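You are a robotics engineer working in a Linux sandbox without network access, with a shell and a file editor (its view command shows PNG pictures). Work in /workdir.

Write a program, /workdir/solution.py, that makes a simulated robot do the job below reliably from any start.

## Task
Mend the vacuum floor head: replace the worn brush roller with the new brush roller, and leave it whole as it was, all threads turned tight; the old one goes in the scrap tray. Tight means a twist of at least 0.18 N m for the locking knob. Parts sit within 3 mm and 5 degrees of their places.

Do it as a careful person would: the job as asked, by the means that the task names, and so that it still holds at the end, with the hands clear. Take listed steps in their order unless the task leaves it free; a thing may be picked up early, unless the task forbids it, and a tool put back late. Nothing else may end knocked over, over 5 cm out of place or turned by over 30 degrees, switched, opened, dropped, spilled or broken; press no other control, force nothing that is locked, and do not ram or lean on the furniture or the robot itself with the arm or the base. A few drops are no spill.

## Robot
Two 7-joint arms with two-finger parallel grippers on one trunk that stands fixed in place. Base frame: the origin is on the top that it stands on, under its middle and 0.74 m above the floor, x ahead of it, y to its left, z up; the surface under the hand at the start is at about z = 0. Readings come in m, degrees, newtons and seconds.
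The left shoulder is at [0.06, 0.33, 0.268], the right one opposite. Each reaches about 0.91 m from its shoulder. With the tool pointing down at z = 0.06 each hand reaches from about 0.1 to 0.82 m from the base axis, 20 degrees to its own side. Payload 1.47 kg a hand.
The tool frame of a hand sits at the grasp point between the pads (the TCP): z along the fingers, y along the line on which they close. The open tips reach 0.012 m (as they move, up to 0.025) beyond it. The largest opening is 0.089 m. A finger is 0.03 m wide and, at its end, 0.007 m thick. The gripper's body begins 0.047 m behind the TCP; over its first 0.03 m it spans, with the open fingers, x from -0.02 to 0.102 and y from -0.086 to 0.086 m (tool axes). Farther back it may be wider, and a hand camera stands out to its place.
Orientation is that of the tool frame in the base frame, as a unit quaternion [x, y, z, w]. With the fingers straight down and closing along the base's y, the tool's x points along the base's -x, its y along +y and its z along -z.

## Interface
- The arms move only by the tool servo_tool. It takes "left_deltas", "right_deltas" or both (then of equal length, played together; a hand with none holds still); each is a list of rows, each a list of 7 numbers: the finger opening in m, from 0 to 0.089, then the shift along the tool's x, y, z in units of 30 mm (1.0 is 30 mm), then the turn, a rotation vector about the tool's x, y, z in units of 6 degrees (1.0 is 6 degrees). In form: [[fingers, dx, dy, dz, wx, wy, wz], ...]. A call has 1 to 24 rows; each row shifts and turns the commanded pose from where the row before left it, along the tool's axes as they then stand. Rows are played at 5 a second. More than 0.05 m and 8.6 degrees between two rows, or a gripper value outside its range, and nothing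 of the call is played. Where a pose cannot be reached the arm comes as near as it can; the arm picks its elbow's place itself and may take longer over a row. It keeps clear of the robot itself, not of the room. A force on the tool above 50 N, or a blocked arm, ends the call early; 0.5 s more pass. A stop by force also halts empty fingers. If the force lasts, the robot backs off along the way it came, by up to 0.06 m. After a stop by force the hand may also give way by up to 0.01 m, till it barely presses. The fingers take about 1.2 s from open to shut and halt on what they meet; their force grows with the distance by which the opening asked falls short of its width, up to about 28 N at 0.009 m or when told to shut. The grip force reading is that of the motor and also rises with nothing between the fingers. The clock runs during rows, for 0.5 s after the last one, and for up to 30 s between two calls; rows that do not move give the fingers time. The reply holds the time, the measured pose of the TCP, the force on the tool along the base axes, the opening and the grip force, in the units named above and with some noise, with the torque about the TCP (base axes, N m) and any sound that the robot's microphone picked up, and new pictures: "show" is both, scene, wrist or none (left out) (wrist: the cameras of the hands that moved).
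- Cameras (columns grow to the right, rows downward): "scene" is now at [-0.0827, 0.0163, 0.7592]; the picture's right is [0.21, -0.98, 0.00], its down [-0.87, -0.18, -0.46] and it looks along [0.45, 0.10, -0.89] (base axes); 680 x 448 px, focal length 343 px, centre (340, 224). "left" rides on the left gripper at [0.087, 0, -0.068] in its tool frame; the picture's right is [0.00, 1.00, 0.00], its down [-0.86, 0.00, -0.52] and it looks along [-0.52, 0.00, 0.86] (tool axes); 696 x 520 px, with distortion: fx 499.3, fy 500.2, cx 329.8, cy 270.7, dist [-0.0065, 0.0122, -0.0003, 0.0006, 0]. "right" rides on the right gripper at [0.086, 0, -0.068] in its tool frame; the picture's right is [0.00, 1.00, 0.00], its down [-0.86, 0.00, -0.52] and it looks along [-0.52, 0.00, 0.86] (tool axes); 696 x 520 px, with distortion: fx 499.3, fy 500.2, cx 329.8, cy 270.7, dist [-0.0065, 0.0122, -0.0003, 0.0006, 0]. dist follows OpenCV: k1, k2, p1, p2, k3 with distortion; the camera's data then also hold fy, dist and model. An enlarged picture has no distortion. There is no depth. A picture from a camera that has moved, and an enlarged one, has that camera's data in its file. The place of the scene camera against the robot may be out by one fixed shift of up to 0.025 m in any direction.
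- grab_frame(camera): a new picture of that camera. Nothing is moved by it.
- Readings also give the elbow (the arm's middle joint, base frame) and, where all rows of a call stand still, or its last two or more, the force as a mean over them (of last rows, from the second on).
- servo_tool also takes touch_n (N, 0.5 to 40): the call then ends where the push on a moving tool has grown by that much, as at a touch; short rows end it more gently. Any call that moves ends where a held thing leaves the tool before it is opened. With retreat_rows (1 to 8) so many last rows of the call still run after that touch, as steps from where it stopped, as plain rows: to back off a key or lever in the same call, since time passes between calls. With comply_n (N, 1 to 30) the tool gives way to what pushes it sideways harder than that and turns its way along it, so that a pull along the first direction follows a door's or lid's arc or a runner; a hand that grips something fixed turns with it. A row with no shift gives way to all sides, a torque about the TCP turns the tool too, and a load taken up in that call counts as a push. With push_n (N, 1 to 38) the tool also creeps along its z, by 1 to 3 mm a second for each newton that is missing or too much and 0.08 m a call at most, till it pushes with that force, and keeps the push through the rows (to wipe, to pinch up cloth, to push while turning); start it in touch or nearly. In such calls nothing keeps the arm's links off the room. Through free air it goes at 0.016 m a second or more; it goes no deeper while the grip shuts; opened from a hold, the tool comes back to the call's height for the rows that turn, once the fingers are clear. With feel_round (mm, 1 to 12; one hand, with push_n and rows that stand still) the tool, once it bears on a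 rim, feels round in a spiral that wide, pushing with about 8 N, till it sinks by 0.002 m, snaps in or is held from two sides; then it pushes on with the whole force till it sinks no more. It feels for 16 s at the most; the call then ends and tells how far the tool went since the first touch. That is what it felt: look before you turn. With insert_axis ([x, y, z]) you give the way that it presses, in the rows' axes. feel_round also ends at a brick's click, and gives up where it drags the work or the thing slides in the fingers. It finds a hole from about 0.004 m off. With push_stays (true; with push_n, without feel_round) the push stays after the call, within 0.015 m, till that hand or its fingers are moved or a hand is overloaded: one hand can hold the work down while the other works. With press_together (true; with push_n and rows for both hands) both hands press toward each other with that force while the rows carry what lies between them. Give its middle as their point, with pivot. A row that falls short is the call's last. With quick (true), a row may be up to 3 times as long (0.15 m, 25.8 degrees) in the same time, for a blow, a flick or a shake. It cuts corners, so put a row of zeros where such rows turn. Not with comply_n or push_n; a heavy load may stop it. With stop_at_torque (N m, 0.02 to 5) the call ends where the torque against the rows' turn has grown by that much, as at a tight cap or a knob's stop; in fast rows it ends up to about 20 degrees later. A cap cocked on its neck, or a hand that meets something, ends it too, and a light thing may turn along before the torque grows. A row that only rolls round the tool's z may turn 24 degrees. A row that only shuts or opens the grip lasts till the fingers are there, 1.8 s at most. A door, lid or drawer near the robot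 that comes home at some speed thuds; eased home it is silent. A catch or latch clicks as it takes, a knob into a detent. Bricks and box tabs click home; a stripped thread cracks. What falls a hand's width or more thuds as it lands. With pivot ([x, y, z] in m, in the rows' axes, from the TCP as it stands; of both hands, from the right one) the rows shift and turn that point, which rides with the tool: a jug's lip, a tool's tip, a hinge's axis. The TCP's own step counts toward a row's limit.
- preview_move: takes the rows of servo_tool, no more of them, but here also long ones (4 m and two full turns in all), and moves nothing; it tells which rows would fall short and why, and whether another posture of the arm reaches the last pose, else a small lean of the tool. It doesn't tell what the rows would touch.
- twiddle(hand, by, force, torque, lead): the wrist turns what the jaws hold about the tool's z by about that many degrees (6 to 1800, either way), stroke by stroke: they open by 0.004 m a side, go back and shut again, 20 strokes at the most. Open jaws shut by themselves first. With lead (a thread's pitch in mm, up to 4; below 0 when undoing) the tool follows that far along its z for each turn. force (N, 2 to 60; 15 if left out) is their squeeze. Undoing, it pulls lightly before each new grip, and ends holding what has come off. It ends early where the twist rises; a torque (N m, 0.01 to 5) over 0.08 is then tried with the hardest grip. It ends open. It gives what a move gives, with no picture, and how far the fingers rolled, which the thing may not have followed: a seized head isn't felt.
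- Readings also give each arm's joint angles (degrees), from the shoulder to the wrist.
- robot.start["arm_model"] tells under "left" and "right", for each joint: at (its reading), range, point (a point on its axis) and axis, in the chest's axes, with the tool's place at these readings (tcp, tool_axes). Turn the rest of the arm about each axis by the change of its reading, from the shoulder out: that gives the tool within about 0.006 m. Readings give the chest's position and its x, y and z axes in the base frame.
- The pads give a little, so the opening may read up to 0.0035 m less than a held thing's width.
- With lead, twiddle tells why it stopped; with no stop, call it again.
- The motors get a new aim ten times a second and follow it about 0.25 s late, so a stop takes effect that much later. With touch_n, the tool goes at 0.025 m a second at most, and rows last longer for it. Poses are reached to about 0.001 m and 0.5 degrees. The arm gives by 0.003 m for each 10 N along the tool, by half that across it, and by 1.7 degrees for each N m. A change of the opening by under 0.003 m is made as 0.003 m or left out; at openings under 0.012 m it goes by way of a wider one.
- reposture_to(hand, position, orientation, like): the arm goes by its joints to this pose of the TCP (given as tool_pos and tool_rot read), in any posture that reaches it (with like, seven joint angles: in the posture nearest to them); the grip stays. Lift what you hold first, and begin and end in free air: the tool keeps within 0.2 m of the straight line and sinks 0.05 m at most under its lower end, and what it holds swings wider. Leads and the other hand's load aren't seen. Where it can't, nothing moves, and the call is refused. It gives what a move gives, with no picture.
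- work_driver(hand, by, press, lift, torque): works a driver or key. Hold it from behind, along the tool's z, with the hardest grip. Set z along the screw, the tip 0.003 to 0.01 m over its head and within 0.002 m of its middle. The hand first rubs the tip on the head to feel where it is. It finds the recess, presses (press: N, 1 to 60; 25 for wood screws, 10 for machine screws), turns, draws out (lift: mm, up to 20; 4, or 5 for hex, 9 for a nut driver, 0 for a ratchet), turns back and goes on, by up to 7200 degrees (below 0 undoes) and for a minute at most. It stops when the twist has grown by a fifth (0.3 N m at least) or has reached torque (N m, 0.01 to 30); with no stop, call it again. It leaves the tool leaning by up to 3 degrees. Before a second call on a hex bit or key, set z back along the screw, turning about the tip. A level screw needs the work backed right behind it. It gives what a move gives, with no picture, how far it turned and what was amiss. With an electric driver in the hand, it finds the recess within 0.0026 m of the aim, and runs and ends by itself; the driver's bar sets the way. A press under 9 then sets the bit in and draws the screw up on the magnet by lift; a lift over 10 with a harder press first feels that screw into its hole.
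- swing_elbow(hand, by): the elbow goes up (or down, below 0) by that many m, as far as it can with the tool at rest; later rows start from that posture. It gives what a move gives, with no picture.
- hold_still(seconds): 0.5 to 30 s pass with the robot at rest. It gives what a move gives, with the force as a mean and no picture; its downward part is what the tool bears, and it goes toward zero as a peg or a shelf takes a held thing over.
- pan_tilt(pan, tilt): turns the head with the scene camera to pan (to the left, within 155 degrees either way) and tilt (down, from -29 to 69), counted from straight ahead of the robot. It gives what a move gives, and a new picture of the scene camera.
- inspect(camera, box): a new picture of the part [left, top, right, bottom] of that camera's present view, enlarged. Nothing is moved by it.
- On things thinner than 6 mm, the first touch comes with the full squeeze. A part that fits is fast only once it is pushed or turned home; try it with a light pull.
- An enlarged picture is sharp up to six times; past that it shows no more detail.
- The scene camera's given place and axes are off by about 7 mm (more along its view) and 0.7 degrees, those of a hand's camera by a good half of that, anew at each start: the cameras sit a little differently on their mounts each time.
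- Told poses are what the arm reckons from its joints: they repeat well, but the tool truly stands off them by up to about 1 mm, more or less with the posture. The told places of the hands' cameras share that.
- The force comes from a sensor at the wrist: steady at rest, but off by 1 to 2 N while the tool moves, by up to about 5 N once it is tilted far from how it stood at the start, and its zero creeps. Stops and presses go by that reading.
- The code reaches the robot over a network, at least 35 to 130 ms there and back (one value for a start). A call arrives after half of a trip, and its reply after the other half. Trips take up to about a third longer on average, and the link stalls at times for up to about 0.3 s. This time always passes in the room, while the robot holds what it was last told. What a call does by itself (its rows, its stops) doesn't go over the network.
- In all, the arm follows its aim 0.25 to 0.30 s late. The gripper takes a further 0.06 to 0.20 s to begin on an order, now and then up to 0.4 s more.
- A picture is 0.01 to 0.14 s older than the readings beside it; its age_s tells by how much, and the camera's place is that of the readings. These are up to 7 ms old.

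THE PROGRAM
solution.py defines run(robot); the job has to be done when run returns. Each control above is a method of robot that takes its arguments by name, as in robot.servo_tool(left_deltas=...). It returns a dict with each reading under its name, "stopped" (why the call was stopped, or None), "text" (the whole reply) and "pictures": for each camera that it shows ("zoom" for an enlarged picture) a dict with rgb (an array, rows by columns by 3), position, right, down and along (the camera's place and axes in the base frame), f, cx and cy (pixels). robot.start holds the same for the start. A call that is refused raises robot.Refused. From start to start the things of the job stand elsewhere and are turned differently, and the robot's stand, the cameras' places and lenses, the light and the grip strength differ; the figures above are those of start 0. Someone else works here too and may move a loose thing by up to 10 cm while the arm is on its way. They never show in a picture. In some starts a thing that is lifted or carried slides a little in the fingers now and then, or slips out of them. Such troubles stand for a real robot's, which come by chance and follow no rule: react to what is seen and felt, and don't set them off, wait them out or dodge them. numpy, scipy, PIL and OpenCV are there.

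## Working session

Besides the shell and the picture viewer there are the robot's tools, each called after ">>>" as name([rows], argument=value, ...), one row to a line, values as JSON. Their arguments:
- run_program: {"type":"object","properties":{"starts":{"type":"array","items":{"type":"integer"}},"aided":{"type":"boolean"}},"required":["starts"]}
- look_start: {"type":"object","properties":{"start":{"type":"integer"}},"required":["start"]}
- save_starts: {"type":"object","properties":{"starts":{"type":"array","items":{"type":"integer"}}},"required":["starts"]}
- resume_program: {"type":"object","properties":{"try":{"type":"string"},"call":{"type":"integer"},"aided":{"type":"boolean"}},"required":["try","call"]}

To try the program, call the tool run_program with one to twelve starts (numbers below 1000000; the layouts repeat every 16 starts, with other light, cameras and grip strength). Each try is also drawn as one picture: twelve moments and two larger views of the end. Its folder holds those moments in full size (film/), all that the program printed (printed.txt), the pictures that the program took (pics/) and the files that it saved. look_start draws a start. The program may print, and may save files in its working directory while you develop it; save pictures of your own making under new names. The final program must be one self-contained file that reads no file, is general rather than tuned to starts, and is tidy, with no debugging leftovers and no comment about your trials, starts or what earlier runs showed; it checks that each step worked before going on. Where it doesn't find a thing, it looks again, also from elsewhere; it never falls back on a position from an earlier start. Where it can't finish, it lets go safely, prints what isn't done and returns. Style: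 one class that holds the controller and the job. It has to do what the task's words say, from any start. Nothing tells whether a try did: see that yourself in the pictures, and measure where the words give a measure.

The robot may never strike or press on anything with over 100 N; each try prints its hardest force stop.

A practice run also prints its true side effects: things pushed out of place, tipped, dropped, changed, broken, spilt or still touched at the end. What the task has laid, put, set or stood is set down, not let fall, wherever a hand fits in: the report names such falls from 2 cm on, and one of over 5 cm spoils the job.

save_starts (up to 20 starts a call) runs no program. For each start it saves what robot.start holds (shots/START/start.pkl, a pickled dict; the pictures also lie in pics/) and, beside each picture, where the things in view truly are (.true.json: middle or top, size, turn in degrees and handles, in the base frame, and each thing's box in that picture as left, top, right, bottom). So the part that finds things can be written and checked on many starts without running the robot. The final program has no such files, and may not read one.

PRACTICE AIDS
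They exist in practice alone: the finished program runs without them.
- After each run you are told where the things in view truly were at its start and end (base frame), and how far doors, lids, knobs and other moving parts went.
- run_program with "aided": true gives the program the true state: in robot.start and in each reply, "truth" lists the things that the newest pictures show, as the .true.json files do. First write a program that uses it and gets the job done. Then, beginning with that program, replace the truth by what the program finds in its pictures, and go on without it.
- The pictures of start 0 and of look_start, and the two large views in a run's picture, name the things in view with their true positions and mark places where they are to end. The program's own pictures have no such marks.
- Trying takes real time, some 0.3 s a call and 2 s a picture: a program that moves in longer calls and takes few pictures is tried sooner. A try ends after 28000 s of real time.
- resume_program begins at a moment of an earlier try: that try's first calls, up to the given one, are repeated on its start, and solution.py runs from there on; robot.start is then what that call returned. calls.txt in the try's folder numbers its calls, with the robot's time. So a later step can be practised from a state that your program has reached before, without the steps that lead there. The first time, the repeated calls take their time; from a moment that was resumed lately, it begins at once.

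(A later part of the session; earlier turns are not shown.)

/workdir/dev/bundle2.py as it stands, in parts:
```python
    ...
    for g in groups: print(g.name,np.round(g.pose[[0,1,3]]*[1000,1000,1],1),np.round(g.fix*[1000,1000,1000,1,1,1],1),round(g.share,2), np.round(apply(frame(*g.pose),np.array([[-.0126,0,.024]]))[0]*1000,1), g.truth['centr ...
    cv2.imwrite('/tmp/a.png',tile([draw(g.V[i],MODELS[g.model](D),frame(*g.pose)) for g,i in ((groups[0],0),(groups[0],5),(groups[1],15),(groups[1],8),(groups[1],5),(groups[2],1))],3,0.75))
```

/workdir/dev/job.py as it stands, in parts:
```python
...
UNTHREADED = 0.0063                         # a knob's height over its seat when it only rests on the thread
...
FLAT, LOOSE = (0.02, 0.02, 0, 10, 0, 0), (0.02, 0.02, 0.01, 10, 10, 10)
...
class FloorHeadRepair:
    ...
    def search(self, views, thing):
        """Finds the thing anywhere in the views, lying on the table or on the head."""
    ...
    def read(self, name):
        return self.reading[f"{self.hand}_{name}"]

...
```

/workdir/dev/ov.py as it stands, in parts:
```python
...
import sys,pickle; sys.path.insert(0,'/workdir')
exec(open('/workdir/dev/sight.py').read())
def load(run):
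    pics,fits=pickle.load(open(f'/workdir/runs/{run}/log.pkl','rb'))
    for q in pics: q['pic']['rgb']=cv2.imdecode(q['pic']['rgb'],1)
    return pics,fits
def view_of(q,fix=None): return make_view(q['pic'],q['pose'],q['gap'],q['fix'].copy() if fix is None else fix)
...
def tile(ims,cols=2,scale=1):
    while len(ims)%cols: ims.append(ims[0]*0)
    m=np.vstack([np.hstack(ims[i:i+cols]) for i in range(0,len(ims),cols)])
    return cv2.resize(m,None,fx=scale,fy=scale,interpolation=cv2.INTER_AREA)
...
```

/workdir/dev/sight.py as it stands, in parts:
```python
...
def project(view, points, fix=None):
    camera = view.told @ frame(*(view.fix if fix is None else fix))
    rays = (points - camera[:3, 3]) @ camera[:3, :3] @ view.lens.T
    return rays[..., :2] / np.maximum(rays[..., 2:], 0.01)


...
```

```bash
cd /workdir && cat > dev/slips.py <<'EOF'
import sys,re,glob,collections
lifts=collections.Counter(); 
for f in sorted(sum((glob.glob(f'/workdir/runs/{a}_start*/log.txt') for a in sys.argv[1:]),[])):
    L=open(f).read().split('\n'); n=0
    for i,l in enumerate(L):
        m=re.match(r'\s+#(\d+)',l)
        if m: n=m[1]
        if l.startswith('> lift'): lifts[l.split()[-1]+l.split()[2][:1]*('roller' in l)]+=1
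        if 'slipped' in l and not any(x.startswith('DROP') for x in L[i-4:i]): print(f.split('/')[-2],n,l.split(': ')[1][:30])
print(lifts)
EOF
python3 dev/slips.py 024 025 026 027 028; python3 dev/sum.py 028_start10 | sed -n '/screw the 1K/,$p' | grep -v '^ *$' | sed -E 's/( (1K|2K)\.[012][0-9])+/ ../g' | cut -c1-200 | head -8;  python3 dev/sum.py 028_start8 | sed -n '/off the 2K/,$p' | grep -v '^ *$' | cut -c1-200 | head -7; python3 dev/sum.py 028_start4 | sed -n '/screw the 2K/,$p' | grep -v '^ *$' | cut -c1-200 | head -6
```

```text
024_start0 260 the worn brush roller slipped 
027_start4 238 the worn brush roller slipped 
027_start4 278 the new brush roller slipped o
028_start4 452 the second locking knob slippe
028_start6 318 the worn brush roller slipped 
Counter({'knob': 138, 'plate': 54, 'rollern': 35, 'rollerw': 30})
#296 t552.2 screw the 1K on tight: pick@296 1K.97 1K.99 s-0.2 1K.68 1K.68 hover@307 
   #307 DROP 1K
   #308 !! screw the 1K on tight: the 1K slipped out of the fingers
      seek@310 1K.95 1K.98[1 -0 2] .. 1K.95 1K.98[1 -0 2] 1K.32 .. pick@314 1K.97[0 0 2] 1K.99 s7.2 
   #321 !! screw the 1K on tight: the fingers meet something beside the 1K
      pick@323 1K.92 1K.93 s-0.2 1K.73 hover@334 1K.99 he.82 s-3.7 F 
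   #343 !! screw the 1K on tight: it doesnt take the thread
      park@343 1K.99[1 -1 2] s2.0 pick@354 1K.84 1K.95 s-0.3 1K.94 hover@365 1K.99 he.79 s-3.0 F 
#103 t195.7 take off the 2K: pick@103 he.93 he.97 s-0.2 he.92 unscr@114 T T T T T T T T F park@172 
   #172 DROP 2K
   #173 !! take off the 2K: the 2K slipped out of the fingers
      seek@175 2K.98 2K.33 2K.33 2K.98 2K.43 2K.33 2K.00 2K.00 pick@179 2K.34 2K.32 2K.32 2K.30 
   #184 !! take off the 2K: the 2K isnt where it was
      seek@186 2K.98 2K.49[-2 -2 -4] 2K.49[-2 -2 -5] 2K.98 2K.32 2K.49[-2 -2 -4] 2K.00 2K.00 pick@190 2K.34[-1 2 -5] 2K.34[-1 2 -5] 2K.40[-2 4 -6] 2K.45[-2 4 -6] s0.1 2K.27 2K.27 
   #198 !! take off the 2K: the 2K isnt where it was
#440 t847.3 screw the 2K on tight: pick@440 2K.84 2K.99 s0.0 2K.85 hover@451 
   #452 !! screw the 2K on tight: the 2K slipped out of the fingers
      seek@454 2K.00 2K.93 2K.45[0 -4 -1] 2K.41[-2 3 4] 2K.92 2K.40 2K.45[0 -4 -1] 2K.00 2K.00 pick@458 2K.41[-0 -3 -1] 2K.35[-0 -3 -1] 2K.26 2K.47[-13 1 -17] s6.6 
   #465 !! screw the 2K on tight: the fingers meet something beside the 2K
      pick@467 
   #468 !! screw the 2K on tight: STOP11 the arm was blocked (arm near the other arm); the commanded pose is now the measured one
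```

```bash
cd /workdir && cat > /tmp/t.py <<'EOF'
import sys; sys.path.insert(0,'/workdir/dev')
from ov import *
ims=[]
for run,a,b in (('028_start10',298,304),('028_start10',310,331),('028_start10',356,368),('028_start8',175,184),('028_start4',454,464)):
    pics,fits=load(run)
    for q in pics:
        if a<=q['n']<=b:
            T=[t for t in q['truth'] if 'knob' in t['name']]
            if not T: continue
            v=view_of(q); t=min(T,key=lambda t:np.linalg.norm(np.array(t['centre'][:2])-(q['pose']@[0.03,0,0,1])[:2]))
            if run=='028_start8': t=max(T,key=lambda t:t['centre'][2])
            c=project(v,np.array([t['centre']]))[0]; r=500*0.024/np.linalg.norm(v.told[:3,3]-t['centre'])
            M=np.array([[r/100,0,c[0]-r],[0,r/100,c[1]-r]]); im=cv2.warpAffine(q['pic']['rgb'][...,::-1],M,(200,200),flags=cv2.WARP_INVERSE_MAP|cv2.INTER_CUBIC)
            im=np.ascontiguousarray(im); cv2.putText(im,f"{run[9:]}:{q['n']} z{t['centre'][2]*1000:.0f}",(3,14),0,0.5,(255,0,0),1); ims.append(im)
print(len(ims)); cv2.imwrite('/tmp/a.png',tile(ims[:21],7))
EOF
python3 /tmp/t.py; python3 dev/sum.py 028_start4 465 470 | cut -c1-200
```

```text
19
#465 r n10 {touch_n: 3} (141.8 129.3 25.1|180 0 0.1) e6.6/0.1 F[-0.2 -0.6 1.2] Mz01 g0.0381 J3,7 4.4,82 STOP10 the force on the tool changed by as much as was asked; the
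short 6.6
!! screw the 2K on tight: the fingers meet something beside the 2K
> let_go
#466 r n1 (141.8 129.3 25.0|180 0 0.1) e0.1/0 F[0.0 -0.3 0.5] Mz0 g0.0479 J3,7 4.4,82
#467 r n8 (142 129.1 170.2|180 0 0) e0.3/0.1 F[0.0 -0.1 0.5] Mz01 g0.0479 J3,7 6.3,80.2
> pick 2K
#468 r n11 (190.3 107.1 187.2|-138.5 -0.3 0.1) e54.4/3.5 F[-1.0 0.3 0.3] Mz02 g0.0884 J3,7 -0.2,31.8 STOP11 the arm was blocked (arm near the other arm); the commanded
!! screw the 2K on tight: STOP11 the arm was blocked (arm near the other arm); the commanded pose is now the measured one
> let_go
#469 r n1 (193 105.5 187.5|-138.9 -0.3 0.1) e3.2/0.4 F[0.1 0.0 0.5] Mz01 g0.0884 J3,7 -0.4,31.8
#470 r n1 (193 105.5 187.6|-138.9 -0.3 0.1) e0.1/0 F[0.0 -0.1 0.5] Mz01 g0.0884 J3,7 -0.4,31.8
> pick 2K
```

View /tmp/a.png

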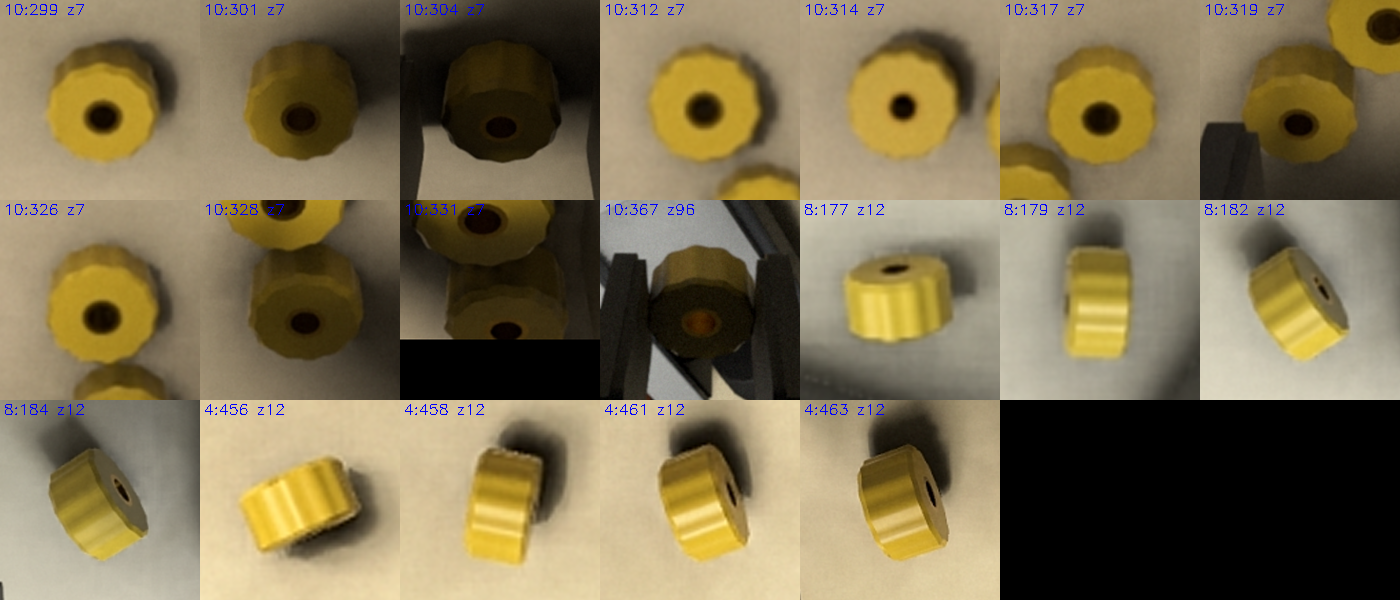

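```bash
cd /workdir && cat > /tmp/t.py <<'EOF'
import sys; sys.path.insert(0,'/workdir/dev')
from ov import *
pics,fits=load('028_start10'); Q={q['n']:q for q in pics}
for n in (301,328): print([t for t in Q[n]['truth'] if 'knob' in t['name']])
ims=[]
for n in [n for n in Q if n in(299,301,304,319) or 355<n<395]:
    q=Q[n]; v=view_of(q)
    for t in [t for t in q['truth'] if 'knob' in t['name']]:
        c=project(v,np.array([t['centre']]))[0]; d=np.linalg.norm(v.told[:3,3]-t['centre']); r=500*0.015/d
        if d>0.3 or not(30<c[0]<666 and 30<c[1]<490): continue
        M=np.array([[r/120,0,c[0]-r],[0,r/120,c[1]-r]]); im=cv2.warpAffine(q['pic']['rgb'][...,::-1],M,(240,240),flags=cv2.WARP_INVERSE_MAP|cv2.INTER_CUBIC)
        im=np.uint8(np.clip(im*(200/np.percentile(im[80:200,60:180,2],80)),0,255)); im=np.ascontiguousarray(im); cv2.putText(im,f"{n} {t['centre'][0]*1000:.0f},{t['centre'][1]*1000:.0f}",(3,14),0,0.5,(255,0,0),1); ims.append(im)
cv2.imwrite('/tmp/a.png',tile(ims[:18],6))
EOF
python3 /tmp/t.py; python3 dev/sum.py 028_start10 336 343 | cut -c1-130 | grep -v '^>'
```

```text
[{'name': 'locking knob', 'centre': [0.333, 0.108, 0.007], 'size': [0.026, 0.025, 0.014], 'yaw': -158.0, 'tilt': 0, 'foot_top_z': [0.0, 0.014]}, {'name': 'locking knob', 'centre': [0.349, 0.173, 0.007], 'size': [0.026, 0.025, 0.014], 'yaw': 32.0, 'tilt': 0, 'foot_top_z': [0.0, 0.014]}]
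[{'name': 'locking knob', 'centre': [0.333, 0.108, 0.007], 'size': [0.026, 0.025, 0.014], 'yaw': -158.0, 'tilt': 0, 'foot_top_z': [0.0, 0.014]}, {'name': 'locking knob', 'centre': [0.313, 0.134, 0.007], 'size': [0.026, 0.025, 0.014], 'yaw': 173.0, 'tilt': 180, 'foot_top_z': [0.0, 0.014]}]
#336 r n2 L (214.3 17.7 119.8|22.4 -0.2 -0.2) e0.6/0.3 F[-0.9 -0.8 0.7] Mz01 g0.026 J3,7 0.1,-135.9
fit 1K v1 m0.99 (214.3 17.1 90.7|22.4 -0.1 -0.1) moved 1.4 err [0.3 0.1 1.7]
in_hand (0.1 0 -30.4|0 0.1 0.1)
fit head v1 m0.82 (207.7 67.8 0.0|7.9 0 0) moved 1 err [ 0.2 0.1 -0. ]
#337 r n1 (213.3 17.8 110.1|22.8 -0.2 -0.2) e1.2/0.2 F[-1.0 -1.0 1.0] Mz01 g0.026 J3,7 0.2,-136.3
#338 r n1 (213.8 18.3 90.9|22.8 -0.2 -0.2) e0.6/0.2 F[-0.6 -0.7 0.7] Mz0 g0.026 J3,7 0.3,-136.2
#339 r n9 {touch_n: 3} (213.6 18 65.0|22.8 -0.1 -0.1) e1.1/0.1 F[-1.1 -0.9 0.8] Mz0 g0.026 J3,7 0.6,-136.2
short -3.7
#340 r n2 (213.8 18.4 64.1|22.8 -0.2 -0.2) e0.6/0.2 F[-1.1 -0.9 0.8] Mz0 g0.026 J3,7 0.6,-136.2
#341 r n24 {stop_at_torque: 0.1} (214 18.9 63.7|102.9 -0.1 -0.1) e0.9/0.3 F[-1.1 -0.2 0.6] Mz0 g0.026 J3,7 3.6,143.5
#342 r n2 (214 18.9 63.8|103.1 0 -0.2) e1.0/0.4 F[-0.8 -0.6 0.8] Mz0 g0.026 J3,7 3.6,143.4
#343 r n5 {touch_n: 2.5} (214.1 18.6 68.1|103.1 0 -0.2) e0.4/0.4 F[-0.9 -0.7 1.0] Mz01 g0.026 J3,7 3.6,143.3
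-> False
!! screw the 1K on tight: it doesnt take the thread
```

View /tmp/a.png

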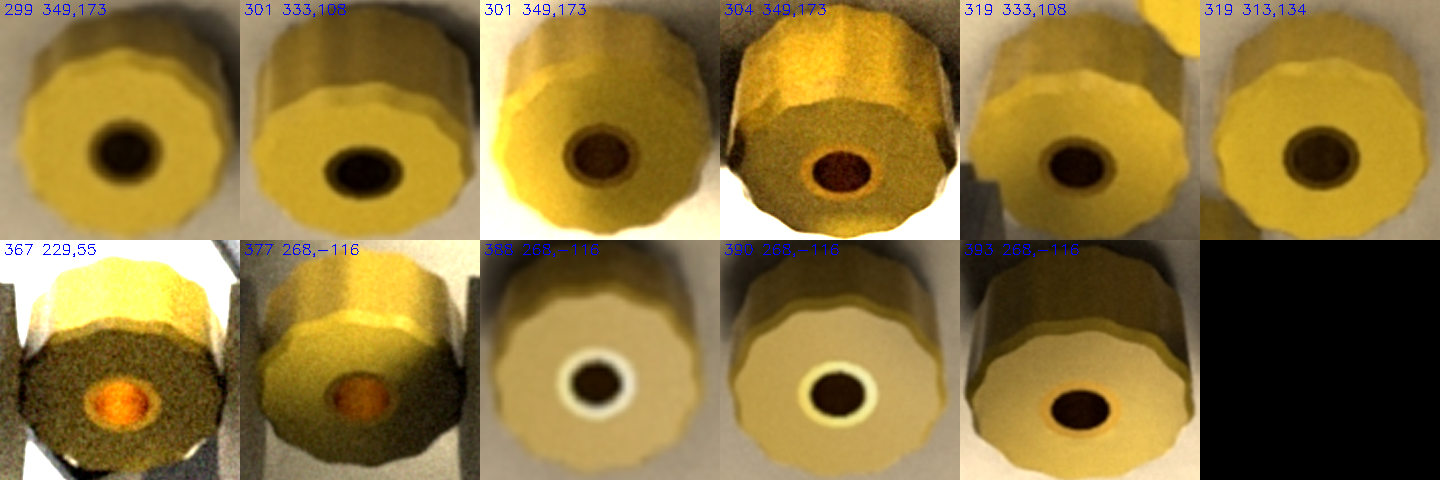

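```bash
cd /workdir
cat > dev/tight.py <<'EOF'
import sys,re,glob
for f in sorted(sum((glob.glob(f'/workdir/runs/{a}_start*/log.txt') for a in sys.argv[1:]),[])):
    L=open(f).read().split('\n'); out=[]; A=[l.split('AUDIT')[1] for l in L if 'AUDIT' in l]; yaw=None; seq=None; pend=None; k=0
    for l in L:
        m=re.match(r'  fit floor head v1 m(\S+) \(.*\|(\S+)',l)
        if m and float(m[1])>.4:
            if pend is not None: out.append(pend+' head%+.0f'%((float(m[2])-yaw+180)%360-180)+(' A%.2f'%max(eval(A[k])) if k<len(A) else '')); pend=None; k+=1
            yaw=float(m[2])
        if l.startswith('> twist_tight'): seq=[]
        elif seq is not None and l.startswith('  ->'): pend=' '.join(seq[:-1])+' '+l[5]; seq=None
        elif seq is not None and '#' in l: seq.append('%d'%(100*float(re.search(r'Mz(\S+)',l)[1])))
    print(f.split('/')[-2].replace('_start',':'),' | '.join(out))
EOF
python3 dev/tight.py 027 028
```

```text
027:0 18 22 28 30 T head+2 | 17 20 25 30 33 T head-4
027:1 9 20 22 21 36 36 T head-3 | 19 26 28 T head-4
027:11 18 17 27 30 31 T head-1 | 28 34 T head-11
027:12 9 6 9 21 24 24 35 34 T head-3 | 31 17 27 T head+0
027:14 19 23 25 34 34 T head-3
027:2 12 18 20 17 18 31 35 T head-2 | 7 11 16 17 23 28 31 T head-1
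027:3 13 16 13 17 27 30 T head-1 | 9 13 13 27 33 T head-2
027:4 
027:5 1 18 25 30 T head-5 | 6 12 18 21 22 31 34 T head-2
027:6 15 6 15 16 24 26 30 33 T head-2 | 14 24 37 41 T head-2
027:7 14 9 9 6 17 18 25 28 30 T head-1 | 14 21 21 21 14 6 13 -2 19 28 36 T head-7
027:8 4 -4 10 16 17 19 24 30 30 T head-2 | 7 14 21 26 28 T head-0
028:10 
028:12 17 22 27 32 20 21 13 10 13 8 2 21 33 T head-4 A0.24 | 8 10 15 17 28 28 T head-1 A0.25
028:13 21 19 30 35 T head-3 A0.22 | 7 21 21 15 15 10 3 8 26 32 T head-5 A0.29
028:14 31 37 T head-1 A0.25 | 8 16 21 28 33 T head-4 A0.30
028:15 7 12 15 14 23 23 33 35 T head-2 A0.22 | 12 16 20 26 28 T head-6 A0.27
028:3 15 20 24 28 35 T head-1 A0.25 | 19 38 37 T head-8 A0.37
028:4 14 17 17 28 28 T head-3 A0.22
028:6 
028:8 
028:9 
```

```bash
cd /workdir && ls -la dev && wc -l dev/*.py
```

```text
total 352
drwxr-xr-x 2 agent agent  4096 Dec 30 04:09 .
drwxr-xr-x 7 agent agent  4096 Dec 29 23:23 ..
-rw-r--r-- 1 agent agent  3076 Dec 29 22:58 base.py
-rw-r--r-- 1 agent agent  2132 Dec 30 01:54 bench.py
-rw-r--r-- 1 agent agent   164 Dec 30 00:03 build.sh
-rw-r--r-- 1 agent agent  3798 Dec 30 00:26 bundle.pkl
-rw-r--r-- 1 agent agent  6317 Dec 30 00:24 bundle.py
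-rw-r--r-- 1 agent agent  5789 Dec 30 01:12 bundle2.py
-rw-r--r-- 1 agent agent  3177 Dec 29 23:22 dims.py
-rw-r--r-- 1 agent agent   670 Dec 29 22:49 e1.py
-rw-r--r-- 1 agent agent  1982 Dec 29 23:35 e10.py
-rw-r--r-- 1 agent agent  1566 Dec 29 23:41 e11.py
-rw-r--r-- 1 agent agent   898 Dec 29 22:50 e2.py
-rw-r--r-- 1 agent agent  1274 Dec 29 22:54 e3.py
-rw-r--r-- 1 agent agent  1130 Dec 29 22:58 e4.py
-rw-r--r-- 1 agent agent   951 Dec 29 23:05 e5.py
-rw-r--r-- 1 agent agent  1696 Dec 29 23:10 e6.py
-rw-r--r-- 1 agent agent  3597 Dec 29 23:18 e7.py
-rw-r--r-- 1 agent agent  1297 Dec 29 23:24 e8.py
-rw-r--r-- 1 agent agent  1892 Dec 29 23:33 e9.py
-rw-r--r-- 1 agent agent   165 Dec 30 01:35 ed.py
-rw-r--r-- 1 agent agent 36996 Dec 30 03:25 job.py
-rw-r--r-- 1 agent agent 35652 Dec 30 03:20 job_027.bak
-rw-r--r-- 1 agent agent  1691 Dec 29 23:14 kin.py
-rw-r--r-- 1 agent agent  6688 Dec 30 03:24 log.py
-rw-r--r-- 1 agent agent   168 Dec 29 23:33 mk.sh
-rw-r--r-- 1 agent agent   925 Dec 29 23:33 model.py
-rw-r--r-- 1 agent agent   426 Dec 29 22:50 mont.py
-rw-r--r-- 1 agent agent   568 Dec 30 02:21 off.py
-rw-r--r-- 1 agent agent  1900 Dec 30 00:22 ov.py
-rw-r--r-- 1 agent agent  2167 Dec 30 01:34 refit.py
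-rw-r--r-- 1 agent agent   108 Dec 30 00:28 show.sh
-rw-r--r-- 1 agent agent 16679 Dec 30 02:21 sight.py
-rw-r--r-- 1 agent agent 16679 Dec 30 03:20 sight_027.bak
-rw-r--r-- 1 agent agent   869 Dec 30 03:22 slides.py
-rw-r--r-- 1 agent agent   513 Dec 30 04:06 slips.py
-rw-r--r-- 1 agent agent   435 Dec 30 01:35 state.py
-rw-r--r-- 1 agent agent  1973 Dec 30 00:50 sum.py
-rw-r--r-- 1 agent agent  1717 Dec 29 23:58 t1.py
-rw-r--r-- 1 agent agent  1113 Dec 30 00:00 t2.py
-rw-r--r-- 1 agent agent   818 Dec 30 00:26 t3.py
-rw-r--r-- 1 agent agent   858 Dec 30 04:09 tight.py
-rw-r--r-- 1 agent agent  2133 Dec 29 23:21 tri.py
-rw-r--r-- 1 agent agent  8130 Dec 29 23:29 vis.py
-rw-r--r-- 1 agent agent  1137 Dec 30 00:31 x1.py
-rw-r--r-- 1 agent agent  1260 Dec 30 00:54 x2.py
-rw-r--r-- 1 agent agent  1343 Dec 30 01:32 x3.py
-rw-r--r-- 1 agent agent     8 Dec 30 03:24 xa.py
-rw-r--r-- 1 agent agent    47 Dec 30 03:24 xd.py
-rw-r--r-- 1 agent agent   619 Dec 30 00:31 xlib.py
-rw-r--r-- 1 agent agent 35180 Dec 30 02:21 xs.py
    56 dev/base.py
    30 dev/bench.py
    85 dev/bundle.py
    71 dev/bundle2.py
    49 dev/dims.py
    15 dev/e1.py
    30 dev/e10.py
    28 dev/e11.py
    22 dev/e2.py
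    24 dev/e3.py
    24 dev/e4.py
    20 dev/e5.py
    31 dev/e6.py
    65 dev/e7.py
    23 dev/e8.py
    29 dev/e9.py
     6 dev/ed.py
   697 dev/job.py
    32 dev/kin.py
    92 dev/log.py
    12 dev/model.py
     9 dev/mont.py
     9 dev/off.py
    30 dev/ov.py
    31 dev/refit.py
   325 dev/sight.py
    15 dev/slides.py
    10 dev/slips.py
     5 dev/state.py
    36 dev/sum.py
    30 dev/t1.py
    19 dev/t2.py
    11 dev/t3.py
    12 dev/tight.py
    23 dev/tri.py
   173 dev/vis.py
    28 dev/x1.py
    22 dev/x2.py
    26 dev/x3.py
     1 dev/xa.py
     2 dev/xd.py
    12 dev/xlib.py
     2 dev/xs.py
  2272 total
```

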